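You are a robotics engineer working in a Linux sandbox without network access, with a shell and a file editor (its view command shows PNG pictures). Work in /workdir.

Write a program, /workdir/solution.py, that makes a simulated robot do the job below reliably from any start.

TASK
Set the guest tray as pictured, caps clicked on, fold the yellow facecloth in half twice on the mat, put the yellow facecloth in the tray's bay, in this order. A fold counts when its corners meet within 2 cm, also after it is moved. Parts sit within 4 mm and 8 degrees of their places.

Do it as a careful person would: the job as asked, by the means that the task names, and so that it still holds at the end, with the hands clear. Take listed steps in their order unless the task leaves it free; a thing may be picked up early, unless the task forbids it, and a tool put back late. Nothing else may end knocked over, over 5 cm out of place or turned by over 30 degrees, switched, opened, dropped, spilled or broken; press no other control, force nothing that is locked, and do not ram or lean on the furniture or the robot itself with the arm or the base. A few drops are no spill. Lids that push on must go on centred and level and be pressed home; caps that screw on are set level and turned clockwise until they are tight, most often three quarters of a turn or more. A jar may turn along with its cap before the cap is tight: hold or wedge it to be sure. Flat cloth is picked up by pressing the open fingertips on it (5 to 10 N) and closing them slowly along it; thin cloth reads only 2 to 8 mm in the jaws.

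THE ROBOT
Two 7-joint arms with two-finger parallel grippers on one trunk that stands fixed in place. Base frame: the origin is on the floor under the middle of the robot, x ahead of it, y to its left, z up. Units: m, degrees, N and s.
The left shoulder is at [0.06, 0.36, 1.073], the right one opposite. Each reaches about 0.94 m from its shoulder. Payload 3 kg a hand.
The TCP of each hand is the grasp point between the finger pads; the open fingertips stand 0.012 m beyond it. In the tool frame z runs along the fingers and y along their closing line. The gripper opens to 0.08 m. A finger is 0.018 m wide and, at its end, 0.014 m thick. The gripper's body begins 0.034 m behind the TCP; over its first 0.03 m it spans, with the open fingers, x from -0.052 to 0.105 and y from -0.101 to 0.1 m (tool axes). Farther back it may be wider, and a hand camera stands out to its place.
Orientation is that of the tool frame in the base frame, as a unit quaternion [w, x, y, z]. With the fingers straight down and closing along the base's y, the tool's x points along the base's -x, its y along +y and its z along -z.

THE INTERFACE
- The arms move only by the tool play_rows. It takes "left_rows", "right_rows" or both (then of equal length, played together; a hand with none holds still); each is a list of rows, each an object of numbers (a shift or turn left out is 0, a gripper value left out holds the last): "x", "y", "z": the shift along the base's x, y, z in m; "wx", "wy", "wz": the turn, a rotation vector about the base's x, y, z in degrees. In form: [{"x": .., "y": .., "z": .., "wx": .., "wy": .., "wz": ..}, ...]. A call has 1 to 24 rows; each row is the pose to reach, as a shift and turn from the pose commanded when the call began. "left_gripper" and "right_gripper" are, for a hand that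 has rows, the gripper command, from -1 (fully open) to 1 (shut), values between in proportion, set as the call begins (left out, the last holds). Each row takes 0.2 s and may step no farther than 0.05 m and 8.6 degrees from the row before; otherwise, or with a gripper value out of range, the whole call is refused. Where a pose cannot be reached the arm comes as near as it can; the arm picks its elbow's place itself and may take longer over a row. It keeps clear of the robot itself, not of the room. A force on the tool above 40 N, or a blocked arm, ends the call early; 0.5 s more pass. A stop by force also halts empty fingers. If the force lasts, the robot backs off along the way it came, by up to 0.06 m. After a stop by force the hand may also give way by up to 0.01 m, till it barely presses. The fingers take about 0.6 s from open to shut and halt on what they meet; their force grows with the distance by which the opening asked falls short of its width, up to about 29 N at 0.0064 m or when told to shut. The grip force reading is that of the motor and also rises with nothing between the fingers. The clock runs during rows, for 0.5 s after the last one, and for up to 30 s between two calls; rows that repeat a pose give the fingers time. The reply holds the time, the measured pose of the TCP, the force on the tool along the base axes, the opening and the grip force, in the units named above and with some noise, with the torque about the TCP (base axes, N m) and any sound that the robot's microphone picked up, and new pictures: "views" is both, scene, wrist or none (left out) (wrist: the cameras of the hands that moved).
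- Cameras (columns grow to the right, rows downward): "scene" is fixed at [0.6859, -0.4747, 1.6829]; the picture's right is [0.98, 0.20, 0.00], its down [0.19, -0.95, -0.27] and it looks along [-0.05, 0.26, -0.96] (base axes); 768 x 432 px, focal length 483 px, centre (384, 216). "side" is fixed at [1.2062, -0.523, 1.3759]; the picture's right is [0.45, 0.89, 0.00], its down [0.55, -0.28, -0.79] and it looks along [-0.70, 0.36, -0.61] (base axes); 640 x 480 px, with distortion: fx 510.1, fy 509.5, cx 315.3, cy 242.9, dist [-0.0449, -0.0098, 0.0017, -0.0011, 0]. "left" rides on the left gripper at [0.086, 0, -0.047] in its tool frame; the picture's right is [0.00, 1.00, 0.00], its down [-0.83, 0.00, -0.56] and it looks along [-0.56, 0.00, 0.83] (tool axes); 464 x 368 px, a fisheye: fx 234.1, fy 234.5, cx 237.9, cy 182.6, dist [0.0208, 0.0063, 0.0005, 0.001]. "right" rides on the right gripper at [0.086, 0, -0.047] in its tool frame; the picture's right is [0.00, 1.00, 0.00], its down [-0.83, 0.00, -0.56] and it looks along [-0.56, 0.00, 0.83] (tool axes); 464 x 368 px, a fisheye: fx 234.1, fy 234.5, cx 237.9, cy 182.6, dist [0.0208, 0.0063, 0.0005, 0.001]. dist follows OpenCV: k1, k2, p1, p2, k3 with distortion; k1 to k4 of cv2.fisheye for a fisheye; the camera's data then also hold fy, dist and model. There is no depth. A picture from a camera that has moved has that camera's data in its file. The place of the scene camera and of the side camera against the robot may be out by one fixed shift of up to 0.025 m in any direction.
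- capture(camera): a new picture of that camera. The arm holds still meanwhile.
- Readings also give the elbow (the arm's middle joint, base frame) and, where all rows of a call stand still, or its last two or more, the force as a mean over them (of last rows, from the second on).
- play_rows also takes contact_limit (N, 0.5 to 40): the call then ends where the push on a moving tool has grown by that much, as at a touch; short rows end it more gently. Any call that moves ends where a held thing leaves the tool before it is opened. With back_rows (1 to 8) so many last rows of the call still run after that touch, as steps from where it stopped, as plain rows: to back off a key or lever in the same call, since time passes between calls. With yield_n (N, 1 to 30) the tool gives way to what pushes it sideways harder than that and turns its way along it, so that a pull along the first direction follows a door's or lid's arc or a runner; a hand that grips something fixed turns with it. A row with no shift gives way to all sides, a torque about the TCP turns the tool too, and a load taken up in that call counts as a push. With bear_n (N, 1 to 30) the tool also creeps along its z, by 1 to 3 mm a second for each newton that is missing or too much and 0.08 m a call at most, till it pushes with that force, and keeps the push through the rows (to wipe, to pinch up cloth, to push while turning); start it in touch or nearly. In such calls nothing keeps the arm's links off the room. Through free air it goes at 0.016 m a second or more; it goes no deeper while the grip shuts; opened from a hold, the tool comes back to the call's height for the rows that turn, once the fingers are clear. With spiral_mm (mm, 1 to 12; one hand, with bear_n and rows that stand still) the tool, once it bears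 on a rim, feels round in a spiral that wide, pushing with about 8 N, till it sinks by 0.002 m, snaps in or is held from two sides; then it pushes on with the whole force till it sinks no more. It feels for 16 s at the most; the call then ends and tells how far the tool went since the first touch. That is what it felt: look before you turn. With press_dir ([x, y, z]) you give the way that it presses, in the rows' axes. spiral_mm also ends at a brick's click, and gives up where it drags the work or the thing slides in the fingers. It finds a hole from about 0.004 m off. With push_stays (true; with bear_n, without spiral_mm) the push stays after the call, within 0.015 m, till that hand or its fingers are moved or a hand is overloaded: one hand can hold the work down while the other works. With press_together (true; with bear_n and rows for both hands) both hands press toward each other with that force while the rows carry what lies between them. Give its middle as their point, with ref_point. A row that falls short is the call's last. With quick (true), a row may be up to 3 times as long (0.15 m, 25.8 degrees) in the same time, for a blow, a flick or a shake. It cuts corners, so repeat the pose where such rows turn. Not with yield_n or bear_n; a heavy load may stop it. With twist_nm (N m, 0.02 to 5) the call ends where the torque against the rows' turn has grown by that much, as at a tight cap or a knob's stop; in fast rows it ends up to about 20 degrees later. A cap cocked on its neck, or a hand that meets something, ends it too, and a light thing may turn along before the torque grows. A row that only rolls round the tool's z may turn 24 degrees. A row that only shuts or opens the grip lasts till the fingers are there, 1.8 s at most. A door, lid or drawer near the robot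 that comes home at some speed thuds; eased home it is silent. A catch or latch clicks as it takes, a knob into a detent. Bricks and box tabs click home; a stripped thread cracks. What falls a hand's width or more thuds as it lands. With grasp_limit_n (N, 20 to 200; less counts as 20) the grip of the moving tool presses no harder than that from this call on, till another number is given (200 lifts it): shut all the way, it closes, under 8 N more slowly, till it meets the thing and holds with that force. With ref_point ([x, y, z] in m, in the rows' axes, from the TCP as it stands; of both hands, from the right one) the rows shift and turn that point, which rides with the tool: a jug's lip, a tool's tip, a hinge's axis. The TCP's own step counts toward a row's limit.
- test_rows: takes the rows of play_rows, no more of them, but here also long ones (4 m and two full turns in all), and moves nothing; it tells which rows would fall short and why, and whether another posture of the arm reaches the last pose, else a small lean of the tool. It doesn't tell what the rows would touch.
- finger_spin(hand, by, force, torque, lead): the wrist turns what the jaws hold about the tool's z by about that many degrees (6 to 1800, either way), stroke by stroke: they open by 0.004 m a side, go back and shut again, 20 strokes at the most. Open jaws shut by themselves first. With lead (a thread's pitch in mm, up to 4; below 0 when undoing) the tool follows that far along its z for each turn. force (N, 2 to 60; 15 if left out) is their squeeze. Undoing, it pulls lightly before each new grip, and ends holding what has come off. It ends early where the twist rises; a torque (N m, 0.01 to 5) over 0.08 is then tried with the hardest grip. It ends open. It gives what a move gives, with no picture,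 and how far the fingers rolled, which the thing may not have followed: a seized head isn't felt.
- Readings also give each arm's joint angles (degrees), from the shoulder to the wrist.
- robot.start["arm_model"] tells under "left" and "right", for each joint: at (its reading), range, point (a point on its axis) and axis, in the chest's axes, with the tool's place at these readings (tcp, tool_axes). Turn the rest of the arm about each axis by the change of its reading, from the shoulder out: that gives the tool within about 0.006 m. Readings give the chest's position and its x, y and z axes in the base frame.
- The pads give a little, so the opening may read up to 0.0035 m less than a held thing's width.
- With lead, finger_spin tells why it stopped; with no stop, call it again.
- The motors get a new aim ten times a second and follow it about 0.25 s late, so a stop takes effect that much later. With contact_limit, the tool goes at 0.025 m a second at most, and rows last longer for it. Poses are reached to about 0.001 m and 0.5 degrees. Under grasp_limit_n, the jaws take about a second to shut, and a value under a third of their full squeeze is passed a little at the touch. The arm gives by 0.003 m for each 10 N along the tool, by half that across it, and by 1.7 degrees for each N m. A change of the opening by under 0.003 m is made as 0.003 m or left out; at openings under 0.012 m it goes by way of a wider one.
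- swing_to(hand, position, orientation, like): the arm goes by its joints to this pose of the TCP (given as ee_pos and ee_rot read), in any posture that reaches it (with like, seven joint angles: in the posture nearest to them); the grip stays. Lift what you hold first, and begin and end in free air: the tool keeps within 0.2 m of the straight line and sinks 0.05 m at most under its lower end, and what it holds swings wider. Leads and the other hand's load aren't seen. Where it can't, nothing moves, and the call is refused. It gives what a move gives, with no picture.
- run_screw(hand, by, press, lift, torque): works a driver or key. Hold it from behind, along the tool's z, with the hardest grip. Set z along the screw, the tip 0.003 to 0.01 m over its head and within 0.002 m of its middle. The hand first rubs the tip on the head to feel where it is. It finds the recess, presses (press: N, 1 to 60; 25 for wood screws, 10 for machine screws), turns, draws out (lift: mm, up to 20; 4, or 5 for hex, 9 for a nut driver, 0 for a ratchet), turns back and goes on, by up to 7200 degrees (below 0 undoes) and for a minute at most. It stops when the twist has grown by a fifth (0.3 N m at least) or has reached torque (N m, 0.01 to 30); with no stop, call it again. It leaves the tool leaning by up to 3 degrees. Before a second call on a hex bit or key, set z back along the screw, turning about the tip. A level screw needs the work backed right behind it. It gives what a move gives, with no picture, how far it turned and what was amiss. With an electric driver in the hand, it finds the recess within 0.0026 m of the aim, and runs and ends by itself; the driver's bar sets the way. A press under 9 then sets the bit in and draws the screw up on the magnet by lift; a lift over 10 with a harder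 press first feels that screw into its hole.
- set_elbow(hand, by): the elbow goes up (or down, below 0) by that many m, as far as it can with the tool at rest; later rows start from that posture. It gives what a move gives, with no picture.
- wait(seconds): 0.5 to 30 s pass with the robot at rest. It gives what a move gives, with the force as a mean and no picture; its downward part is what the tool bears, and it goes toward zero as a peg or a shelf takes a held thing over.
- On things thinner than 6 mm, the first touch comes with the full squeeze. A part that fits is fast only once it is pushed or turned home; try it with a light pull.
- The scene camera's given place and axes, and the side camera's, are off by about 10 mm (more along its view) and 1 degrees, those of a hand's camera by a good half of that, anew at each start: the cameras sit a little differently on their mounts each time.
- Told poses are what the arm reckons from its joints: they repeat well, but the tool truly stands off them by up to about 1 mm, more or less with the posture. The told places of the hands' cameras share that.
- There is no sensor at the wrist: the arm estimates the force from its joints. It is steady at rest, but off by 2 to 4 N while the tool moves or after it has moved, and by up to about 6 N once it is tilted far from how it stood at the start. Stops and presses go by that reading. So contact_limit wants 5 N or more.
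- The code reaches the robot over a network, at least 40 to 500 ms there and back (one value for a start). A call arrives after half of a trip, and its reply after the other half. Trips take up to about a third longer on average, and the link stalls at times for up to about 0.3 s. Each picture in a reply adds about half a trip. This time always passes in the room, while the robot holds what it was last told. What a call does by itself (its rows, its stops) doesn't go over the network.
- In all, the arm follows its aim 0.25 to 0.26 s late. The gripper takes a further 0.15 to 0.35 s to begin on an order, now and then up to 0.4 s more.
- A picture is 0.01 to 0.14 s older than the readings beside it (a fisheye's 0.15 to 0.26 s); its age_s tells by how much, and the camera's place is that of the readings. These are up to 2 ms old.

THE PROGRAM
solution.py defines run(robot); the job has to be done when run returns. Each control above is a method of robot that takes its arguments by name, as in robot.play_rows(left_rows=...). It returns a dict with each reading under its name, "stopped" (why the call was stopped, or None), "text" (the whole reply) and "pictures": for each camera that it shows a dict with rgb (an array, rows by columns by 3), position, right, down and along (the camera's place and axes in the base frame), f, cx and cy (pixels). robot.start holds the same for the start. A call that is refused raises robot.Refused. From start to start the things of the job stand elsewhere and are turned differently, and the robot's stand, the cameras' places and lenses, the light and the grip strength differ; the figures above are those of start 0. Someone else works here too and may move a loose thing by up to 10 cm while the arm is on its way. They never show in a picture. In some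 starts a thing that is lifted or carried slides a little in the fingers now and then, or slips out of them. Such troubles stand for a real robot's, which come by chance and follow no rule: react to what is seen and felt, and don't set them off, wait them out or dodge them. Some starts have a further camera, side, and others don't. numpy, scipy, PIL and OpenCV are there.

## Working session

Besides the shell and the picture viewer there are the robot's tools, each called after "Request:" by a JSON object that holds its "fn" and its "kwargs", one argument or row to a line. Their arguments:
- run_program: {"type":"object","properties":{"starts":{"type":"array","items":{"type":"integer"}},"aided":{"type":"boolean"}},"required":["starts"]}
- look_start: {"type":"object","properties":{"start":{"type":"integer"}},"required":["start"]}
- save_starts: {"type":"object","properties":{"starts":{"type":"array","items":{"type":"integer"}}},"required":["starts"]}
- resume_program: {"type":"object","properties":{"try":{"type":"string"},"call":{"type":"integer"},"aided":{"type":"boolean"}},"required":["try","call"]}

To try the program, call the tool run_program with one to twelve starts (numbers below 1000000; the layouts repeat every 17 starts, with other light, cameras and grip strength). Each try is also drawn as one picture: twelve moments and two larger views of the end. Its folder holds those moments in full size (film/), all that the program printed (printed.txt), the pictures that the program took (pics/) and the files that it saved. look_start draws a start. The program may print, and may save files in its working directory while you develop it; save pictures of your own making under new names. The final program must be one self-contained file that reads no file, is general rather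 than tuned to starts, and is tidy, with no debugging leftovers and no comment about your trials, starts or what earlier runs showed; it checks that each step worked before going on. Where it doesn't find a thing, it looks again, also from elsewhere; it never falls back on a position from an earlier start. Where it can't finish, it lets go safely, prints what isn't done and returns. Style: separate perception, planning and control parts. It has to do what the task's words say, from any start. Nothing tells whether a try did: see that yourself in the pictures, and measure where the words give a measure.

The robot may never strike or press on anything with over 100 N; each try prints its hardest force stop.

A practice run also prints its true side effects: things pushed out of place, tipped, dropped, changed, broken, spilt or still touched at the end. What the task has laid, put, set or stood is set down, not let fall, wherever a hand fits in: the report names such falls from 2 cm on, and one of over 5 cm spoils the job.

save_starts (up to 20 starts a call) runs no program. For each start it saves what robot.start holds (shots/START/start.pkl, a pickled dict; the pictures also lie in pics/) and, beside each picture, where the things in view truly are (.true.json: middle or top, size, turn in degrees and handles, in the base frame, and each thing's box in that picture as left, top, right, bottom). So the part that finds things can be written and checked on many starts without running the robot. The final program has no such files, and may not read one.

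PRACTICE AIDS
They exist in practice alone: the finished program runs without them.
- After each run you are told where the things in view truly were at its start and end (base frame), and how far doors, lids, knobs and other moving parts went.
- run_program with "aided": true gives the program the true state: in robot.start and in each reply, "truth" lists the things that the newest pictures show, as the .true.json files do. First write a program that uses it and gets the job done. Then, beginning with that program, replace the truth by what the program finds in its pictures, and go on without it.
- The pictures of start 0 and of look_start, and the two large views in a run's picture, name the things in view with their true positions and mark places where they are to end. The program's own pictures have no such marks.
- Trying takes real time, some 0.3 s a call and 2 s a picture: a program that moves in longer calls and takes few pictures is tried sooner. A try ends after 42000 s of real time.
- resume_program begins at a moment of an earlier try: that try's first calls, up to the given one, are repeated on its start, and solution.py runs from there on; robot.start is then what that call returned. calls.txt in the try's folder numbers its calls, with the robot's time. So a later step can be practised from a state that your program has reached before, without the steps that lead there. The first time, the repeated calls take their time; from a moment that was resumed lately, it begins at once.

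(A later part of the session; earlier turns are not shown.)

```bash
cd /workdir && cat src/e_plan.py
```

```text
# ======================================================================================
# Planning: reach, clearance and grasps
# ======================================================================================

FINGERTIP, HOVER = 0.012, 0.08
CAMERA_IN_HAND, CAMERA_ALONG = np.array([0.086, 0.0, -0.047]), np.array([-0.563, 0.0, 0.826])
WRIST_BEHIND, WRIST_ASIDE, WRIST_RADIUS = 0.207, 0.088, 0.07
CRAMPED_STRETCH, LEAST_STRETCH, EASY_STRETCH, FULL_STRETCH = 0.25, 0.38, 0.71, 0.7185
WRIST_TURN, WORKING_TURN = (-100.0, 198.0), 45.0
HANDED = {"left": -1, "right": 1}
LANE_EDGE = -0.018
BOARD = np.array([[x, BOARD_FOOT + s * np.sin(np.radians(BOARD_LEAN)), s * np.cos(np.radians(BOARD_LEAN))]
                  for x in np.linspace(*BOARD_SPAN, 24) for s in np.linspace(0, BOARD_LENGTH, 33)])


def viewpoint(xy, height, yaw, pitch):
    """The hand pose whose camera looks at a spot on the table from that height."""
    axes = Frame.of_hand(pose((0, 0), 0, yaw, pitch)).axes
    along = axes @ CAMERA_ALONG
    position = np.array([*xy, 0]) + along * height / along[2] - axes @ CAMERA_IN_HAND
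    return pose(position, position[2], yaw, pitch)


def overhead(xy, height, yaw):
    """A hand pose whose camera is straight above a spot."""
    return viewpoint(xy + height / 4 * direction(yaw), height, yaw, -20)


@dataclass
class Arm:
    """Where an arm can take its hand."""
    shoulder: np.ndarray
    side: str = "right"

    def outward(self, point):
        return heading(point[:2] - self.shoulder[:2])

    def wrist(self, hand_pose):
        hand = Frame.of_hand(hand_pose)
        toward = hand.local(self.shoulder)[:2]
        return hand([*toward * WRIST_ASIDE / length(toward), -WRIST_BEHIND])

    def bulk(self, hand_pose):
        """Points round the hand's body and its wrist."""
        body = [resample(rectangle(0.08, 0.101, z, (0.028, 0)), 0.03) for z in (-0.034, -0.07, -0.11)]
        return np.vstack([Frame.of_hand(hand_pose)(np.vstack(body)), self.wrist(hand_pose) + circle(WRIST_RADIUS, 0, count=12)])

    def stretch(self, hand_pose):
        return length(self.wrist(hand_pose) - self.shoulder)

    def wound(self, hand_pose):
        """The same pose with its yaw in the wrist's range, or None if the wrist cannot turn there."""
        low, high = sorted(HANDED[self.side] * np.array(WRIST_TURN))
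        turn = wrap(hand_pose[3] - self.outward(hand_pose), (low + high) / 2)
        if not low <= turn <= high:
            return None
        return np.array([*hand_pose[:3], self.outward(hand_pose) + turn, *hand_pose[4:]])

    def looking_at(self, xy, height, turn, pitch):
        """A viewpoint with the hand turned by that much from outward, or less if that would cramp the arm."""
        for turn in np.linspace(turn, 0, 10):
            hand_pose = viewpoint(xy, height, self.outward(np.array(xy)) + turn, pitch)
            if self.stretch(hand_pose) > LEAST_STRETCH:
                break
        return self.within_reach(hand_pose)

    def eased(self, hand_pose):
        """The pose, leaning toward the shoulder or away from it if the arm would be cramped or stretched."""
        way = direction(self.outward(hand_pose) - hand_pose[3])
        lean = np.array([0, 0, 0, 0, *way]) * (-1 if self.stretch(hand_pose) < LEAST_STRETCH else 1)
        for degrees in range(0, 40, 2):
            if CRAMPED_STRETCH < self.stretch(hand_pose + degrees * lean) < EASY_STRETCH - 0.02:
                break
        return hand_pose + degrees * lean

    def within_reach(self, hand_pose):
        """The pose, drawn in toward the shoulder if the arm is too short for it, or eased if the arm would be cramped."""
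        if self.stretch(hand_pose) < CRAMPED_STRETCH:
            return self.eased(hand_pose)
        inward = pose(-0.005 * direction(self.outward(hand_pose)), 0, 0)
        while self.stretch(hand_pose) > FULL_STRETCH:
            hand_pose = hand_pose + inward
        return hand_pose


def hand_boxes(opening):
    """The hand as boxes (low corner, high corner) in the tool frame, with y folded over."""
    gap = opening / 2
    return np.array([[[-0.009, gap, -0.004], [0.009, gap + 0.014, FINGERTIP]],
                     [[-0.01, gap, -0.012], [0.01, gap + 0.02, -0.004]],
                     [[-0.01, gap, -0.034], [0.01, gap + 0.027, -0.012]],
                     [[-0.052, 0.0, -0.11], [0.105, 0.101, -0.034]],
                     [[-0.06, 0.0, -0.26], [0.06, 0.06, -0.11]]])


def clearance(arm, hand_pose, opening, points):
    """The gap between the hand or wrist and the nearest of the points; negative where they overlap."""
    if not len(points):
        return np.inf
    local = Frame.of_hand(hand_pose).local(points)
    local[:, 1] = np.abs(local[:, 1])
    boxes = hand_boxes(opening)[:, :, None]
    hand = np.maximum(boxes[:, 0] - local, local - boxes[:, 1]).max(axis=2).min()
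    return min(hand, np.linalg.norm(points - arm.wrist(hand_pose), axis=1).min() - WRIST_RADIUS)


def hand_corners(hand_pose, opening):
    """The corners of the hand's boxes, a row of them for each box."""
    corners = [list(product(box[:, 0], [*box[:, 1], *-box[:, 1]], box[:, 2])) for box in hand_boxes(opening)]
    return Frame.of_hand(hand_pose)(corners)


def fixtures(scene):
    return np.vstack([BOARD, scene.tray(np.vstack(TRAY_RIMS)), scene.clutter])


def obstacles(scene, without=()):
    parts = [frame(part.shape.skin) for part, frame in scene.frames().items() if part not in without]
    return np.vstack([fixtures(scene), *parts])


@dataclass(frozen=True)
class Grasp:
    """A way to hold a part: the hand's pose in the part's frame, and the jaws' opening and final width.

    A fitting grasp leaves the part free to go into its place in the tray. A grasp for a part that
    has fallen over names the pitch of the hand at which to put it down again.
    """
    pose: np.ndarray
    opening: float
    width: float
    fitting: bool
    cost: float = 0.0
    skew: float = 0.0
    end_pitch: float = None

    def on(self, frame, shut=False):
        return (frame @ Frame.of_hand(self.pose + [0, 0, 0, 0 if shut else self.skew, 0, 0])).hand_pose(0)

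    def held(self):
        """The part's frame in the tool frame."""
        return Frame.of_hand(self.pose).inverse()


GRIP_HEIGHT = {BOTTLE: 0.055, CAP: 0.0165, POT: 0.036, LID: 0.017, DISH: 0.0245, REST: 0.0185, SOAP: 0.0185}

# Where on its axis to hold a fallen part, and pairs of the hand's pitch against the part and at the end.
RIGHTING = {BOTTLE: (0.052, [(-70, -70), (-80, -78), (-90, -80), (90, 0)]),
            POT: (0.036, [(-70, -60), (-80, -62), (-90, -64), (90, 0), (-150, -55)]),
            CAP: (0.0085, [(-70, -45), (-80, -48), (-90, -52), (90, 0), (-160, -60)]),
            LID: (0.011, [(-160, -80)])}


def upright_grasps(shape):
    """Grasps from straight above, as (spot, height, yaw, width, margins of the opening, fitting)."""
    height = GRIP_HEIGHT[shape]
    if shape.is_round:
        return [((0, 0), height, yaw, 2 * shape.radius, (0.022, 0.012), True) for yaw in range(0, 360, 15)]
    long, short = shape.half
    grasps = []
    for turn in (0, 180):
        grasps.append(((0, 0), height, 90 + turn, 2 * long, (0.016, 0.009), True))
        grasps.append(((0, 0), height, turn, 2 * short, (0.022, 0.009), True))
        grasps.append(((0, 0), 0.0155, 90 + turn, 2 * long, (0.016, 0.009), False))
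        for x in (0.0, 0.012 - long, long - 0.012):
            grasps.append(((x, 0), 0.0155, turn, 2 * short, (0.022, 0.009), False))
            if shape.hollow:
                grasps += [((0.75 * x, side * (short - 0.0015)), 0.018, turn, 0.003, (0.01,), False) for side in (-1, 1)]
    return grasps


def righting_grasps(shape):
    """Grasps of a round part that lies on its side or its head."""
    height, pitches = RIGHTING.get(shape, (0.0, []))
    grasps = []
    for (k, (pitch, end_pitch)), yaw, short, margin in product(enumerate(pitches), (0, 180), (0.004, 0.008), (0.026, 0.012)):
        spot = Frame.of_hand(pose((0, 0), height, yaw, pitch))([0, 0, -short])
        cost = 3 + k + 5 * (pitch > 0) + 200 * short - 40 * margin
        grasps.append(Grasp(pose(spot, spot[2], yaw, pitch), 2 * shape.radius + margin, 2 * shape.radius, False, cost, 0.0, end_pitch))
    return grasps


def grasps_of(shape):
    """All grasps of a shape: also leaning ones, which reach farther, and skewed ones, which turn it as they shut."""
    grasps = righting_grasps(shape)
    for spot, height, yaw, width, margins, fitting in upright_grasps(shape):
        for pitch in (0, -15, -25, -35, -45, 15):
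            leaning = pose(spot, height, yaw, pitch)
            leaning = raised(leaning, max(0.0015 - hand_corners(leaning, 0)[0, :, 2].min(), 0))
            if hand_corners(leaning, 0)[3, :, 2].min() < 0.004:
                continue
            cost = abs(pitch) / 15 + 40 * length(spot) + 0.3 * (fitting and not shape.is_round)
            grasps += [Grasp(leaning, min(width + margin, 0.08), width, fitting and not pitch, cost + 0.7 * k)
                       for k, margin in enumerate(margins)]
            if shape is REST and pitch < 0:
                grasps += [Grasp(leaning, min(width + 0.03, 0.08), width, False, cost + 3, skew) for skew in (-18, 18)]
    return grasps


GRASPS = {shape: grasps_of(shape) for shape in GRIP_HEIGHT}


@dataclass
class Move:
    """Take a part with a grasp and put it at a frame: into its place, or aside."""
    part: Part
    grasp: Grasp
    goal: Frame
    final: bool


class Planner:
    """Chooses grasps, places to put things and routes for one arm."""

    def __init__(self, scene, arm):
        self.scene, self.arm = scene, arm

    def strain(self, hand_pose, opening, points, least=0.0015):
        """The cost of a hand pose: higher when it is tight or stretched, infinite when it will not do."""
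        hand_pose = self.arm.wound(hand_pose)
        if hand_pose is None or not CRAMPED_STRETCH - 0.02 < (stretch := self.arm.stretch(hand_pose)) < FULL_STRETCH:
            return np.inf
        gap = clearance(self.arm, hand_pose, opening, points)
        if gap < least:
            return np.inf
        turn = abs(hand_pose[3] - self.arm.outward(hand_pose) - WORKING_TURN)
        return 200 * max(0.009 - gap, 0) + 400 * max(stretch - EASY_STRETCH, 0) + turn / 150

    def _over_ground(self, hand_pose, opening):
        corners = hand_corners(hand_pose, opening).reshape(-1, 3)
        return (corners[:, 2] - self.scene.support(corners[:, :2])).min()

    def _best_goal(self, grasp, goals, points, least):
        costs = [self.strain(grasp.on(goal, shut=True), grasp.width + 0.007, points, least) for goal in goals]
        return min(costs), goals[int(np.argmin(costs))]

    def _picks(self, part, grasps, points):
        """The grasps that can be made where the part stands, the easiest first: those with a free view of it."""
        frame, picks = self.scene.loose[part], []
        for grasp in grasps:
            hand_pose = grasp.on(frame)
            if Frame.of_hand(hand_pose).tilt < 132 or self._over_ground(hand_pose, grasp.opening) < 0.0003:
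                continue
            if np.isfinite(cost := grasp.cost + self.strain(hand_pose, grasp.opening, points)):
                camera = Frame.of_hand(raised(hand_pose, HOVER))(CAMERA_IN_HAND)
                hidden = distance_to_segment(points, frame([0, 0, part.shape.height]), camera).min() < 0.012
                picks.append((cost + 2 * hidden, grasp))
        return sorted(picks, key=lambda pick: pick[0])

    def into_place(self, part):
        """Moves that take the part straight to its place, the easiest first."""
        points = obstacles(self.scene, [part])
        around_place = obstacles(self.scene, [part, part.base])
        place = self.scene.place_of(part)
        goals = [place @ Frame.level(0, 0, 0, yaw) for yaw in (range(0, 360, 15) if part.shape.is_round else (0, 180))]
        moves = []
        for cost, grasp in self._picks(part, [grasp for grasp in GRASPS[part.shape] if grasp.fitting], points)[:6]:
            extra, goal = self._best_goal(grasp, goals, around_place, -0.001)
            if np.isfinite(extra):
                moves.append((cost + extra, Move(part, grasp, goal, True)))
        return [move for _, move in sorted(moves, key=lambda entry: entry[0])]

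    def free_spots(self, part, near, keep_out):
        """Spots on the table with room all round, the nearest first."""
        points = np.vstack([obstacles(self.scene, [part])[len(BOARD):], self.scene.cloth])[::3, :2]
        spots = [xy for xy in Chart((0.2, TABLE_FRONT + 0.07), (0.5, 0.1), 0.02).xy.reshape(-1, 2)
                 if not self.scene.over_tray(xy, 0.03) and not keep_out(xy)
                 and self.arm.stretch(pose(xy, 0.02, 0)) < EASY_STRETCH - 0.04]
        room = [np.linalg.norm(points - xy, axis=1).min() - part.shape.radius for xy in spots]
        costs = [length(xy - near) + 6 * max(0.055 - gap, 0) for xy, gap in zip(spots, room)]
        return [spots[k] for k in np.argsort(costs) if room[k] > 0.012]

    def _rests(self, part, grasp, frame, xy):
        """Frames in which a part that is taken from that frame may be put down on a spot."""
        if grasp.end_pitch is None:
            yaws = frame.yaw + np.array([0, -30, 30, -90, 90]) if part.shape.is_round else wrap(np.array([0, 90]), frame.yaw, 180)
            return [Frame.level(*xy, 0, yaw) for yaw in yaws]
        rests = []
        for turn in (175, 150, 125):
            hand_pose = pose(xy, 0, self.arm.outward(xy) + turn, grasp.end_pitch)
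            lowest = min((Frame.of_hand(hand_pose) @ grasp.held())(part.shape.skin)[:, 2].min(),
                         hand_corners(hand_pose, grasp.opening)[..., 2].min() - 0.005)
            rests.append(Frame.of_hand(raised(hand_pose, -lowest)) @ grasp.held())
        return rests

    def resting(self, part, grasp, frame, keep_out=lambda xy: False):
        """The move that puts a held part from that frame on a free spot where it can be gripped fit for its place, or None."""
        points = obstacles(self.scene, [part])
        fitting = [other for other in GRASPS[part.shape] if other.fitting]
        for xy in self.free_spots(part, frame.xy, keep_out)[::2]:
            cost, goal = self._best_goal(grasp, self._rests(part, grasp, frame, xy), points, 0.006)
            upright = Frame.level(*xy, 0, goal.yaw)
            if np.isfinite(cost) and any(self.strain(other.on(upright), other.opening, points, 0.006) < 2 for other in fitting):
                return Move(part, grasp, goal, False)
        return None

    def aside(self, part, keep_out=lambda xy: False):
        """Moves that put the part on a free spot in easy reach."""
        picks = self._picks(part, GRASPS[part.shape], obstacles(self.scene, [part]))[:4]
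        return [move for _, grasp in picks if (move := self.resting(part, grasp, self.scene.loose[part], keep_out))]

    def unblock(self, part):
        """Moves that put aside another part which is in the way of taking this one."""
        others = {other: frame(other.shape.skin) for other, frame in self.scene.loose.items() if other is not part}
        choices = []
        for cost, grasp in self._picks(part, GRASPS[part.shape], obstacles(self.scene, self.scene.loose))[:40]:
            hand_pose = grasp.on(self.scene.loose[part])
            blockers = [other for other, skin in others.items() if clearance(self.arm, hand_pose, grasp.opening, skin) < 0.002]
            choices.append((cost + 4 * len(blockers), blockers))
        near = self.scene.loose[part].xy
        for _, blockers in sorted(choices, key=lambda choice: choice[0]):
            for other in blockers:
                if moves := self.aside(other, lambda xy: length(xy - near) < 0.16 or abs(xy[1] - near[1]) < 0.09):
                    return moves
        return []

    def route(self, start, goal, opening, load=None):
        """A way up, across and down. With a load (part, frame in the tool) it goes round things and stays as low as it can."""
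        points = np.vstack([obstacles(self.scene), self.scene.cloth])
        corners = [start, self._detour(start, goal, points, load[0].shape.radius), goal] if load else [start, goal]
        way = [start] + [step for a, b in zip(corners, corners[1:]) for step in line(a, b, 2 * steps_between(a, b, 0.024 if load else 0.036))]
        lowest = min(start[2], goal[2], 0.02) if load else max(start[2], goal[2])
        heights = [next((z for z in np.arange(lowest, 0.5, 0.006) if self._passes(at_height(step, z), opening, points, load)), 0.5)
                   for step in way]
        heights[0], heights[-1] = max(heights[0], min(start[2], goal[2])), max(heights[-1], goal[2])
        heights = ndimage.maximum_filter1d(heights, 5 if load else 2 * len(way))
        route = [at_height(step, z) for step, z in zip(way[::2], heights[::2])]
        route[:1] = line(start, route[0], steps_between(start, route[0], 0.024)) * bool(abs(heights[0] - start[2]) > 0.001)
        return [self.arm.within_reach(step) for step in route] + [goal] * bool(heights[-1] > goal[2])

    def _detour(self, start, goal, points, radius):
        """The pose by which a load of that radius passes over the least."""
        chart = Chart((-0.2, -0.25), (0.7, 0.25), 0.005)
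        cells = np.round((points[:, :2] - chart.low) / chart.cell).astype(int).clip(0, np.array(chart.xy.shape[1::-1]) - 1)
        heights = np.zeros(chart.xy.shape[:2], np.float32)
        np.maximum.at(heights, (cells[:, 1], cells[:, 0]), points[:, 2])
        heights = cv2.dilate(heights, disc(round((radius + 0.01) / chart.cell)))
        spots = np.vstack([(start + goal)[:2] / 2, Chart((0.0, -0.12), (0.5, 0.13), 0.02).xy.reshape(-1, 2)])
        reach = max(length((end - [*self.arm.shoulder, 0, 0, 0])[:2]) for end in (start, goal))
        spots = spots[np.linalg.norm(spots - self.arm.shoulder[:2], axis=1) <= max(reach, 0.72)]
        costs, legs = 0, []
        for end in (start[:2], goal[:2]):
            legs.append(np.linalg.norm(spots - end, axis=1) + 1e-6)
            cells = (np.linspace(end, spots, 40) - chart.low) / chart.cell
            costs += legs[-1] * (0.02 + ndimage.map_coordinates(heights, cells.T[::-1], order=0).mean(axis=1))
        best = np.argmin(costs)
        between = start + (goal - start) * legs[0][best] / (legs[0][best] + legs[1][best])
        return np.array([*spots[best], *between[2:]])

    def _passes(self, hand_pose, opening, points, load):
        hand_pose = self.arm.within_reach(hand_pose)
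        if load:
            skin = (Frame.of_hand(hand_pose) @ load[1])(load[0].shape.skin)
            middle = skin[:, :2].mean(0)
            near = np.linalg.norm(points[:, :2] - middle, axis=1) < np.linalg.norm(skin[:, :2] - middle, axis=1).max() + 0.008
            below = points[near, 2].max(initial=float(self.scene.support(middle)))
            if skin[:, 2].min() < below + 0.014 or self._over_ground(hand_pose, opening) < 0.01:
                return False
        return clearance(self.arm, hand_pose, opening, points) > 0.004

    def parking(self, cloth):
        """Where to take a heap with that footprint, and where to leave it clear of the tray's lane."""
        middle = cloth.mean(0)
        yaw = wrap(heading(np.linalg.svd(cloth - middle, full_matrices=False)[2][0]), 0, 180)
        local = Frame.level(*middle, 0, yaw).local(np.column_stack([cloth, 0 * cloth[:, 0]]))
        waist = np.array([0, np.median(local[np.abs(local[:, 0]) < 0.02, 1]), 0])
        parts = np.array([frame.xy for frame in self.scene.loose.values()] + [[1.0, 0.0]])

        def cost(goal):
            xy = goal(local - waist)[:, :2]
            crowding = max(0.05 - np.linalg.norm(xy[:, None] - parts, axis=2).min(), 0)
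            return (3 * max(xy[:, 1].max() - LANE_EDGE + 0.02, 0) + 3 * crowding + max(TABLE_FRONT - xy[:, 1].min(), 0)
                    + max(TABLE_END - xy[:, 0].min(), 0) + 0.1 * length(goal.xy - [-0.02, -0.1]))

        goals = [Frame.level(x, y, 0, turn) for x in np.arange(-0.08, 0.01, 0.01) for y in np.arange(-0.14, -0.07, 0.01)
                 for turn in range(-20, 21, 5)]
        return Frame.level(*middle, 0, yaw) @ Frame.level(*waist, 0), min(goals, key=cost)
```

```bash
cd /workdir && cat src/f_rig.py src/g_worker.py
```

```text
# ======================================================================================
# Control: the arms
# ======================================================================================

FULL_OPENING = 0.08
ROWS_PER_CALL = 20


class Rig:
    """Both arms and the cameras, addressed in the bench frame."""

    def __init__(self, robot):
        self.robot = robot
        self.reading = robot.start
        self.bench = Frame.level(0, 0, 0, 0)
        self.mounts, self.greys = {}, {}
        self.snaps = 0
        self._aims = {}

    def shoulder(self, side):
        chest = Frame(np.array(self.reading["chest position"]), np.array(self.reading["chest axes"]).T)
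        return self.bench.local(chest(self.robot.start["arm_model"][side]["point"][0]))

    def frame(self, side):
        w, x, y, z = self.reading[side + "_ee_rot"]
        axes = Rotation.from_quat([x, y, z, w]).as_matrix()
        return self.bench.inverse() @ Frame(np.array(self.reading[side + "_ee_pos"]), axes)

    def pose(self, side):
        """The measured pose, its yaw unwound as far as the wrist is."""
        frame = self.frame(side)
        outward = heading(frame.origin - self.shoulder(side))
        return frame.hand_pose(outward - HANDED[side] * self.reading[side + "_joint angles"][6])

    def width(self, side):
        return self.reading[side + "_gripper_width"]

    def holds_something(self, side):
        return self.width(side) > 0.001 and self.reading[side + "_finger_force"] > 10

    def force(self, side):
        return np.array(self.reading[side + "_force"]) @ self.bench.axes

    def look(self, camera):
        picture = self.robot.capture(camera=camera)["pictures"][camera]
        return View(picture, self.bench, self.mounts.get(camera), self.greys.get(camera))

    def _aim(self, side):
        """The frame that the hand was last told to take, in the bench frame."""
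        return self.bench.inverse() @ self._aims[side] if side in self._aims else self.frame(side)

    def _rows(self, side, poses):
        rows, first = [], self._aim(side)
        for goal in map(Frame.of_hand, poses):
            turn = Rotation.from_matrix(goal.axes @ first.axes.T).as_rotvec(degrees=True)
            values = [*self.bench.axes @ (goal.origin - first.origin), *self.bench.axes @ turn]
            rows.append(dict(zip(("x", "y", "z", "wx", "wy", "wz"), map(float, values))))
        return rows

    def _call(self, paths, **arguments):
        """One call of rows; a hand that ends far from its aim is reckoned from where it stands."""
        self.reading = self.robot.play_rows(**{side + "_rows": self._rows(side, path) for side, path in paths.items()}, **arguments)
        stopped = self.reading["stopped"] or ("out of reach" if "out of reach" in self.reading["text"] else None)
        self.snaps += any(entry.startswith("heard") and ("snap" in entry or "click" in entry)
                          for entry in self.reading["text"].splitlines())
        for side, path in paths.items():
            aim = Frame.of_hand(path[-1])
            miss = aim.inverse() @ self.frame(side)
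            MISS(side, self.frame(side).origin - aim.origin, np.degrees(Rotation.from_matrix(miss.axes).as_rotvec()))
            self._aims[side] = self.bench @ aim
            if stopped or length(miss.origin) > 0.0025 or Rotation.from_matrix(miss.axes).magnitude() > 0.025:
                del self._aims[side]
        return stopped

    def can(self, routes):
        """Whether the hands named can go through these poses together."""
        rows = {side + "_rows": self._rows(side, line(self.pose(side), route[0], 4) + route[1:]) for side, route in routes.items()}
        try:
            return "fall short" not in self.robot.test_rows(**rows)["text"]
        except self.robot.Refused:
            return False

    def play(self, paths, openings=None, **options):
        """Run a list of poses for each hand named, one pose a row. Returns why it stopped, or None."""
        count = len(next(iter(paths.values())))
        size = int(np.ceil(count / np.ceil(count / ROWS_PER_CALL)))
        grips = {side + "_gripper": float(np.clip(1 - 2 * opening / FULL_OPENING, -1, 1)) for side, opening in (openings or {}).items()}
        for first in range(0, count, size):
            if stopped := self._call({side: path[first:first + size] for side, path in paths.items()}, **grips, **options):
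                return stopped
        return None

    def move_both(self, routes, openings=None, step=0.04, hold=0, **options):
        """Take each hand named along straight legs through its poses, all in step."""
        now = {side: self.pose(side) for side in routes}
        paths = {side: [] for side in routes}
        for leg in zip(*routes.values()):
            count = max(steps_between(now[side], goal, step) for side, goal in zip(routes, leg))
            for side, goal in zip(routes, leg):
                paths[side] += line(now[side], goal, count)
                now[side] = goal
        return self.play({side: path + [path[-1]] * hold for side, path in paths.items()}, openings, **options)

    def move(self, side, *route, opening=None, **options):
        return self.move_both({side: route}, None if opening is None else {side: opening}, **options)

    def stay(self, sides, rows, opening=None, **options):
        """Hold the pose for some rows, to work the fingers or to press."""
        openings = None if opening is None else {side: opening for side in sides}
        return self.play({side: [self._aim(side).hand_pose(0)] * rows for side in sides}, openings, **options)

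    def grip(self, sides, opening=0.0, **options):
        """Work the fingers and wait until they have come to rest."""
        self.stay(sides, 5, opening, **options)
        for _ in range(3):
            before = [self.width(side) for side in sides]
            if all(abs(width - opening) < 0.002 and opening for width in before):
                break
            self.stay(sides, 1, **options)
            if np.allclose([self.width(side) for side in sides], before, atol=0.0005):
                break

    def is_twisted(self, side):
        """Whether the arm has drifted out of its natural, elbow-up posture."""
        joints = self.reading[side + "_joint angles"]
        return abs(joints[2]) > 55 or abs(joints[4]) > 120

    def untwist(self, side):
        """Rise into free air and swing back to the natural posture."""
        now = self.pose(side)
        self.move(side, Arm(self.shoulder(side), side).within_reach(at_height(now, max(now[2], 0.2))))
        outward = heading(now[:2] - self.shoulder(side)[:2])
        yaw = wrap(now[3], outward + HANDED[side] * 50)
        goal = self.bench @ Frame.of_hand(pose(self.shoulder(side)[:2] + 0.55 * direction(outward), 0.25, yaw))
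        x, y, z, w = Rotation.from_matrix(goal.axes).as_quat()
        like = [HANDED[side] * wrap(outward + self.bench.yaw), 10, 0, 120, 0, 50, HANDED[side] * (outward - yaw)]
        with suppress(self.robot.Refused):
            self.reading = self.robot.swing_to(hand=side, position=goal.origin.tolist(), orientation=[w, x, y, z], like=like)
            self._aims.pop(side, None)


# ======================================================================================
# Control: getting about the bench
# ======================================================================================

HAND = "right"
LEFT_REST = np.array([0.32, 0.4, 1.1])
SURVEYS = ((170, -0.1), (10, -0.06), (110, 0.02))


def find_mat(rig):
    """Set the rig's bench frame roughly, from the cameras that overlook the table."""
    cameras = ["scene"]
    for retreat in (0.0, 0.1, 0.1):
        if retreat:
            rig.move_both({side: [rig.pose(side) + [-retreat / 2, outward * retreat, retreat, 0, 0, 0]]
                           for side, outward in (("left", 1), ("right", -1))})
            cameras = list(rig.robot.start["pictures"])
        if bench := find_bench([rig.look(camera) for camera in cameras]):
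            rig.bench = bench
            return
    raise Trouble("the mat and the tray were not found")


def left_rest(rig):
    rest = rig.bench.local(LEFT_REST)
    return pose(rest, rest[2], heading(rest - rig.shoulder("left")))


def rest_left_arm(rig):
    now = rig.pose("left")
    rig.move("left", at_height(now, max(now[2], OVER_BOARD)), left_rest(rig))
    if rig.is_twisted("left"):
        rig.untwist("left")
        rig.move("left", left_rest(rig))


def calibrate_hand_camera(rig):
    """Look at the mat from all sides, to learn its exact place and how the camera sits on the hand."""
    rig.move(HAND, at_height(rig.pose(HAND), max(rig.pose(HAND)[2], 0.24)))
    views = []
    for _ in range(3):
        arm, corner = Arm(rig.shoulder(HAND)), MAT_HALF * [1, -1]
        for hand_pose in [arm.looking_at((0, 0), 0.27, -60, -30),
                          *(pose(corner, 0.125, arm.outward(corner) + turn) for turn in (-40, 50, 140)),
                          arm.looking_at((0.06, 0), 0.25, 170, -25), arm.looking_at((0, 0), 0.28, 50, -25)]:
            height = max(hand_pose[2], rig.pose(HAND)[2])
            rig.move(HAND, at_height(rig.pose(HAND), height), at_height(hand_pose, height), hand_pose, opening=FULL_OPENING, hold=1)
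            views.append(rig.look(HAND))
        rig.greys[HAND] = np.median([view.grey for view in views], axis=0)
        for view in views:
            view.grey = rig.greys[HAND]
        rig.bench, rig.mounts[HAND], share = calibrate(views, rig.bench, (45, 30, 20, 12, 6, 3, 2, 2), rig.mounts.get(HAND))
        NOTE("calibrated", share)
        if share > 0.45:
            return
    raise Trouble("the mat's edge was not seen clearly enough to measure by")


class Worker:
    """The right arm at the bench: it travels over what stands there, and looks.

    Its load is the part that it holds, with that part's frame in the tool.
    """

    def __init__(self, rig):
        self.rig, self.scene = rig, Scene()
        self.arm = Arm(rig.shoulder(HAND))
        self.planner = Planner(self.scene, self.arm)
        self.load = None

    @property
    def pose(self):
        return self.rig.pose(HAND)

    def go(self, goal, opening=None):
        """Travel to a pose in free air, by way of a higher one if the way is blocked. Returns why it stopped, or None."""
        wound = self.arm.wound(goal)
        goal = goal if wound is None else wound
        stopped = None
        for _ in range(2):
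            if self.load is None and (stopped or self.rig.is_twisted(HAND)):
                self.rig.untwist(HAND)
            elif stopped:
                self.rise(0.05)
            route = self.planner.route(self.pose, goal, max(opening or 0, self.rig.width(HAND)), self.load)
            stopped = self.rig.move(HAND, *route, opening=None if self.load else opening, step=0.028 if self.load else 0.04, hold=1)
            if not stopped or "left the tool" in stopped:
                break
        return stopped

    def rise(self, by):
        return self.rig.move(HAND, self.arm.within_reach(raised(self.pose, by)), step=0.025, hold=1)

    def lower(self, target, limit=8):
        """Go straight down to a pose, or until something is touched. Returns the height left."""
        target = np.array([*target[:3], wrap(target[3], self.pose[3]), *target[4:]])
        if length((target - self.pose)[:2]) > 0.002 or np.abs(target - self.pose)[3:].max() > 1.5:
            self.rig.move(HAND, at_height(target, self.pose[2]), step=0.02)
        self.rig.move(HAND, target, step=0.02, contact_limit=limit)
        return self.pose[2] - target[2]

    def look(self):
        return self.rig.look(HAND)

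    def look_down(self, xy, height, turn=170, pitch=-34):
        """A picture of a spot, with the hand turned by that much from the way the arm reaches."""
        hand_pose = self.arm.looking_at(xy, height, turn, pitch)
        if self.scene.tray is None:
            self.rig.move(HAND, hand_pose, hold=1)
        else:
            self.go(hand_pose, FULL_OPENING)
        return self.look()

    def look_overhead(self, xy, height, yaw):
        self.go(self.arm.within_reach(overhead(xy, height, yaw)), FULL_OPENING)
        return self.look()

    def survey(self, turn, y):
        """Look over the whole bench for the tray and the upright parts. Returns the pictures."""
        views = [self.look_down((x, y), 0.27, turn, -34 if turn > 90 else -15) for x in (0.08, 0.2, 0.33, 0.46)]
        expected = self.scene.tray.xy if self.scene.tray else TRAY_BESIDE_MAT
        if any(self.scene.see_tray(view) for view in sorted(views, key=lambda view: abs(view.frame.xy[0] - expected[0] - 0.085))):
            self.scene.survey(views)
            views.append(self.find_tray())
        return views

    def find_all(self):
        """Survey the bench until the tray and all the parts are seen, from other sides if need be."""
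        for turn, y in SURVEYS:
            self.survey(turn, y)
            if len(self.scene.loose) == len(KIT):
                break
        if self.scene.tray is None:
            raise Trouble("the tray was not found")

    def find(self, part, near=None):
        """Look for a part that may lie anyhow: first round a spot, then all over the bench. Tells whether it was found."""
        self.scene.forget(part)
        if near is not None:
            self.scene.see_changes(view := self.look_down(near, 0.3))
            if self.pick_out(part, [view]):
                return True
        for turn, y in SURVEYS:
            views = self.survey(turn, y)
            if part in self.scene.loose or self.pick_out(part, views):
                return True
        return False

    def pick_out(self, part, views):
        """Look from three sides at the spots where these pictures hint at a part. Tells whether it was found."""
        NOTE("seek", part.name)
        for xy in self.scene.suspects(views, part)[:2]:
            close = [self.look_down(xy, 0.2, turn, pitch) for turn, pitch in ((175, -8), (55, -4), (-65, -4))]
            if self.scene.see_tumbled(close, part, xy):
                CHECK("tumbled", part, self.scene.loose[part])
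                return True
        return False

    def look_at_tray(self, turn, height=0.24):
        """A picture from straight above the tray's holders if the tray is found in it, else None."""
        spot = self.scene.tray(TRAY_HOLDERS)[:2]
        view = self.look_overhead(spot, height, self.arm.outward(spot) + turn)
        return view if self.scene.see_tray(view) else None

    def find_tray(self):
        """Locate the tray from straight above, following it if it has been moved. Returns the picture."""
        for height in (0.24, 0.24, 0.36, 0.24):
            spot = self.scene.tray(TRAY_HOLDERS)[:2]
            is_far = self.arm.stretch(overhead(spot, height, self.arm.outward(spot) + WORKING_TURN)) > FULL_STRETCH
            view = self.look_at_tray(170 if is_far else WORKING_TURN, height)
            CHECK("tray", None, self.scene.tray)
            if view and length(self.scene.tray(TRAY_HOLDERS)[:2] - spot) < 0.03:
                return view
        raise Trouble("the tray was not found")

    def true_up_camera(self):
        """Look at a cap and at the tray from three sides each, to take the last error out of the camera's mount."""
        caps = [part for part in self.scene.loose if part.shape is CAP]
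        on_cap, on_tray = [], []
        for cap in sorted(caps, key=lambda part: (part.colour == "cream", self.scene.loose[part].xy[0]))[:1]:
            for turn in (WORKING_TURN - 110, WORKING_TURN, WORKING_TURN + 110):
                xy = self.scene.loose[cap].xy
                self.go(pose(xy, HOVER + 0.025, self.arm.outward(xy) + turn), FULL_OPENING)
                if self.scene.see_part(view := self.look(), cap):
                    on_cap.append((view.frame, self.scene.loose[cap]([0, 0, CAP.height / 2])))
        for turn in (WORKING_TURN + 110, WORKING_TURN - 90, WORKING_TURN):
            if view := self.look_at_tray(turn):
                on_tray.append((view.frame, self.scene.tray(TRAY_HOLDERS)))
        NOTE("sightings", *[1000 * (np.array([p for _, p in s]) - s[0][1])[1:, :2].ravel().round(4) for s in (on_cap, on_tray) if s])
        self.rig.mounts[HAND] = true_up(self.rig.mounts[HAND], [on_cap, on_tray])
        self.find_tray()

    def find_cloth(self):
        for xy, height, turn in (((0, -0.03), 0.34, 60), ((0.08, -0.03), 0.4, 0), ((0.25, -0.05), 0.36, 150)):
            if self.scene.see_cloth(self.look_down(xy, height, turn, -28)):
                return
        raise Trouble("the cloth was not found")
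```

```bash
cd /workdir && cat src/h_tray.py src/j_run.py; cat build.py exp/tray.py
```

```text
# ======================================================================================
# The job: setting the tray
# ======================================================================================

TRAY_ON_MAT = Frame.level(-0.068, 0.078, MAT_TOP, 0)
ENTRY = {BOTTLE: 0.018, CAP: 0.012, POT: 0.0105, LID: 0.007, DISH: 0.0055, REST: 0.015, SOAP: 0.004}
INSIDE = {BOTTLE: 0.014, CAP: 0.008, POT: 0.007, LID: 0.004, DISH: 0.003, REST: 0.0115, SOAP: 0.012}
HOME_PRESS = 28


class TraySetter:
    """Slides the tray onto the mat, where all its places are in reach, fills it and slides it back."""

    def __init__(self, worker):
        self.worker, self.rig, self.scene, self.planner = worker, worker.rig, worker.scene, worker.planner

    def set_tray(self):
        """Returns the parts that are not in their places at the end."""
        self.worker.find_all()
        home = self.scene.tray
        for attempt in range(2):
            self.fetch_tray()
            if attempt == 0:
                self.worker.true_up_camera()
            self.fill_tray()
            self.slide_tray(home, 0.006)
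            if self.missing() or self.is_undisturbed():
                break
        return self.missing()

    def missing(self):
        return [part for part in KIT if part not in self.scene.placed]

    def is_undisturbed(self):
        """Look at the placed parts once more."""
        view = self.worker.find_tray()
        for part in KIT:
            if part.shape in (DISH, SOAP):
                self.scene.see_placed(view, part, 0.001)
        return not self.missing()

    def fetch_tray(self):
        self.park_cloth()
        for _ in range(4):
            in_lane = [part for part, frame in self.scene.loose.items()
                       if frame.xy[1] + part.shape.radius > LANE_EDGE + 0.01 and not self.scene.over_tray(frame.xy)]
            moves = [move for part in in_lane for move in self.planner.aside(part, lambda xy: xy[1] > LANE_EDGE - 0.04)]
            if not moves:
                break
            self.make(moves[0])
        self.slide_tray(TRAY_ON_MAT, 0.012)

    def fill_tray(self):
        for part in KIT + KIT:
            if part not in self.scene.placed and (part.base is None or part.base in self.scene.placed):
                self.set_part(part)

    def park_cloth(self):
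        """Move the heap of cloth to the front of the mat, out of the tray's way."""
        for attempt in range(5):
            self.worker.find_cloth()
            cloth = self.scene.cloth[:, :2]
            in_lane = cloth[cloth[:, 1] > LANE_EDGE]
            NOTE("cloth", len(cloth), len(in_lane), cloth.min(0), cloth.max(0))
            if len(in_lane) < 3:
                return
            if attempt == 0 or len(in_lane) > len(cloth) / 4:
                self.shift_cloth(*self.planner.parking(cloth))
            else:
                tip = in_lane[np.argmax(in_lane[:, 1])]
                spot = cloth[np.linalg.norm(cloth - tip, axis=1) < 0.045].mean(0)
                self.shift_cloth(Frame.level(*spot, 0, 0), Frame.level(spot[0], spot[1] + LANE_EDGE - tip[1] - 0.04, 0, 0))
        raise Trouble("the cloth could not be cleared out of the tray's way")

    def shift_cloth(self, start, goal):
        self.worker.go(pose(start.xy, 0.09, start.yaw), FULL_OPENING)
        self.worker.lower(pose(start.xy, 0.018, start.yaw), 14)
        self.rig.grip([HAND], 0.006)
        yaw = self.worker.pose[3] + wrap(goal.yaw - start.yaw)
        self.rig.move(HAND, at_height(self.worker.pose, 0.06), pose(goal.xy, 0.06, yaw), step=0.025)
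        self.worker.lower(pose(goal.xy, 0.024, yaw))
        self.rig.grip([HAND], 0.07)
        self.worker.rise(0.08)

    def slide_tray(self, goal, tolerance):
        """Draw the tray by its near wall, lifted over the mat's edge, while its far end slides."""
        for _ in range(5):
            error = goal.inverse() @ self.scene.tray
            NOTE("tray error", error.xy, error.yaw)
            if length(error.xy) < tolerance and abs(error.yaw) < 300 * tolerance:
                return
            start, end = (pose(frame([TRAY_ENDS[0], 0, 0]), frame.origin[2] + 0.0222, frame.yaw + 90) for frame in (self.scene.tray, goal))
            self.worker.go(raised(start, 0.05), 0.03)
            if self.worker.lower(start, 10) < 0.003:
                self.rig.grip([HAND])
                if self.rig.width(HAND) > 0.002:
                    lift = [0, 0, 0.014, 0, 0, 2.4]
                    self.rig.move(HAND, start + lift, step=0.008) or self.rig.move(HAND, end + lift, step=0.02, contact_limit=20)
                    self.rig.move(HAND, pose(self.worker.pose, end[2], self.worker.pose[3]), step=0.006, contact_limit=14)
                    self.scene.expect_tray(self.worker.pose[:2] - TRAY_ENDS[0] * direction(goal.yaw), goal.yaw)
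                self.rig.grip([HAND], 0.03)
            self.worker.rise(0.06)
            self.worker.find_tray()
        raise Trouble("the tray could not be slid")

    def set_part(self, part):
        """Bring one part to its place, by way of a free spot if it cannot be held fit for that where it stands."""
        for attempt in range(10):
            if part not in self.scene.loose and not self.worker.find(part):
                return
            if moves := self.planner.into_place(part) or self.planner.aside(part) or self.planner.unblock(part):
                self.make(moves[0])
            elif attempt % 3 == 2:
                return
            else:
                NOTE("M no move", part.name)
                self.worker.find(part)
            if part in self.scene.placed:
                return

    def make(self, move):
        """Carry out a move as far as it goes; the scene tells how it has ended."""
        NOTE("move", move.part.name, move.final, move.grasp.pose, move.grasp.opening, move.goal.xy)
        if self.take(move):
            self.insert(move) if move.final else self.set_aside(move)

    def take(self, move):
        """Have a close look at a part and grip it. Tells whether it is held."""
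        part, grasp = move.part, move.grasp
        expected = self.scene.loose[part]
        self.worker.go(raised(grasp.on(expected), HOVER), grasp.opening)
        view = self.worker.look()
        self.scene.see_changes(view)
        if not self.scene.see_part(view, part):
            self.worker.find(part, expected.xy)
            return False
        CHECK("seen", part, self.scene.loose[part])
        change = expected.inverse() @ self.scene.loose[part]
        if length(change.origin) > 0.008 or max(abs(change.yaw), change.tilt) > 6:
            return False
        target = grasp.on(self.scene.loose[part])
        if self.worker.lower(target, 10) < 0.003:
            self.rig.grip([HAND])
            if self.holds(grasp):
                off = self.rig.frame(HAND).local(target[:3]) * [1, 0, 1]
                self.worker.load = part, Frame(off, np.eye(3)) @ grasp.held()
                self.scene.forget(part)
                return True
            self.rig.grip([HAND], grasp.opening)
        self.worker.rise(HOVER)
        self.worker.find(part, expected.xy)
        return False

    def holds(self, grasp):
        return max(grasp.width - 0.0045, 0.0008) < self.rig.width(HAND) < grasp.width + 0.003

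    def hand_for(self, frame):
        """The pose of the hand that puts its load at that frame."""
        return (frame @ self.worker.load[1].inverse()).hand_pose(self.worker.pose[3])

    def carry(self, move, frame, height):
        """Bring the held part so high over a frame. Tells whether it is still in the hand."""
        self.worker.go(raised(self.hand_for(frame), height))
        if self.holds(move.grasp):
            return True
        NOTE("dropped", move.part.name)
        self.let_go(move)
        self.worker.find(move.part, self.worker.pose[:2])
        return False

    def let_go(self, move):
        """Open a little and rise; a finger that opens wide tends to draw the soap along."""
        self.rig.grip([HAND], move.grasp.width + (0.003 if move.part.shape is SOAP else 0.007))
        self.worker.load = None
        self.worker.rise(0.045)

    def set_aside(self, move):
        if self.carry(move, move.goal, 0.022):
            self.worker.lower(raised(self.hand_for(move.goal), -0.002), 7)
            self.scene.loose[move.part] = move.goal
            self.let_go(move)
            if move.grasp.end_pitch is not None:
                self.worker.find(move.part, move.goal.xy)

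    def insert(self, move):
        """Put a held part into its place and see that it sits there; if it will not go in, put it down to be gripped anew."""
        part, snaps = move.part, self.rig.snaps
        turn = self.scene.place_of(part).inverse() @ move.goal
        for attempt in range(3):
            place = self.scene.place_of(part) @ turn
            if not self.carry(move, place, ENTRY[part.shape] + 0.022):
                return
            CHECK("held", part, self.rig.frame(HAND) @ self.worker.load[1])
            if (attempt or self.scene.tray_stays(self.worker.look())) and self.seat(move, place):
                self.let_go(move)
                if part.shape is CAP and self.rig.snaps == snaps:
                    self.press_on(part)
                self.inspect(part)
                if part.shape is CAP and self.rig.snaps == snaps and part in self.scene.placed:
                    self.scene.loose[part] = self.scene.tray @ self.scene.placed.pop(part)
                return
            if self.holds(move.grasp) and attempt < 2:
                self.worker.find_tray()
        in_bay = Move(part, move.grasp, self.scene.tray @ Frame.level(0, 0, TRAY_FLOOR, turn.yaw), False)
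        self.set_aside(self.planner.resting(part, move.grasp, place) or in_bay)

    def seat(self, move, place):
        """Lower a held part into its holder, feeling for the way in if it meets the rim. Tells whether it went in."""
        shape, target = move.part.shape, self.hand_for(place)
        gap = self.worker.lower(raised(target, -0.002), 7) - 0.002
        NOTE("gap", gap)
        if gap > INSIDE[shape] and self.holds(move.grasp):
            self.rig.stay([HAND], 3, bear_n=9, spiral_mm=4)
            gap = self.worker.pose[2] - target[2]
            NOTE("gap after spiral", gap)
        if gap <= INSIDE[shape] and shape in (CAP, LID):
            self.rig.stay([HAND], 8, bear_n=HOME_PRESS)
            gap = self.worker.pose[2] - target[2]
            NOTE("gap after press", gap)
        return -0.012 < gap <= INSIDE[shape]

    def press_on(self, part):
        """Press a part home with the shut fingertips."""
        top = self.scene.place_of(part)([0, 0, part.shape.height + FINGERTIP])
        self.rig.grip([HAND])
        self.worker.lower(pose(top, top[2], self.worker.pose[3]), 7)
        self.rig.stay([HAND], 10, bear_n=30)
        NOTE("gap after push", self.worker.pose[2] - top[2])
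        self.worker.rise(0.03)

    def inspect(self, part):
        """Look whether a part sits in its place: from above, and if it does not show there, from two sides."""
        NOTE("inspect", part.name)
        self.scene.see_placed(self.worker.find_tray(), part)
        for turn in (WORKING_TURN, WORKING_TURN + 60):
            if part not in self.scene.frames():
                top = self.scene.place_of(part)([0, 0, part.shape.height + HOVER])
                self.worker.go(pose(top, top[2], self.worker.arm.outward(top) + turn), FULL_OPENING)
                self.scene.see_placed(self.worker.look(), part)
        CHECK("placed", part, self.scene.frames().get(part, self.scene.place_of(part)))


# ======================================================================================
# The whole job
# ======================================================================================

def withdraw(rig):
    """Lower whatever a hand still holds until it touches, let go and take both hands clear."""
    for side in HANDED:
        if rig.holds_something(side):
            rig.move(side, at_height(rig.pose(side), 0.03), step=0.02, contact_limit=7)
            rig.grip([side], min(rig.width(side) + 0.02, FULL_OPENING))
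        rig.move(side, Arm(rig.shoulder(side), side).within_reach(at_height(rig.pose(side), max(rig.pose(side)[2], 0.22))))


def run(robot):
    rig = Rig(robot)
    HOOK(rig)
    to_do = ["set the tray", "fold the facecloth and put it in the bay"]
    try:
        find_mat(rig)
        rest_left_arm(rig)
        calibrate_hand_camera(rig)
        worker = Worker(rig)
        to_do[:1] = [f"put the {part.name} in its place" for part in TraySetter(worker).set_tray()]
        STAGE("tray")
        Folder(worker).fold_and_stow()
        to_do.pop()
    except (Trouble, robot.Refused) as trouble:
        print(f"Stopped: {trouble}.")
    withdraw(rig)
    print(f"Not done: {'; '.join(to_do)}." if to_do else "The tray is set and the folded facecloth lies in its bay.")
import sys,glob,re
# build.py [exp file | dev]  -> solution.py ; no argument: the final file without hooks. lib.py is always written
src=''.join(open(f).read() for f in sorted(glob.glob('/workdir/src/*.py')))
open('/workdir/lib.py','w').write(src)
if len(sys.argv)>1: src+="\n\nimport sys; sys.path.insert(0,'/workdir')\nfrom dev import *\nG['Trouble']=Trouble\n"+(open(sys.argv[1]).read() if sys.argv[1]!='dev' else '')
else:
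    src=''.join(l for l in src.splitlines(True) if not re.match(r'\s*(NOTE|CHECK|MISS|CLOTH|HOOK|STAGE)\(|\s*self\.debug',l))
    assert not re.search(r'\b(NOTE|CHECK|MISS|CLOTH|HOOK|STAGE)\(',src)
compile(src,'solution.py','exec')
open('/workdir/solution.py','w').write(src)
G['stop']='tray'
```

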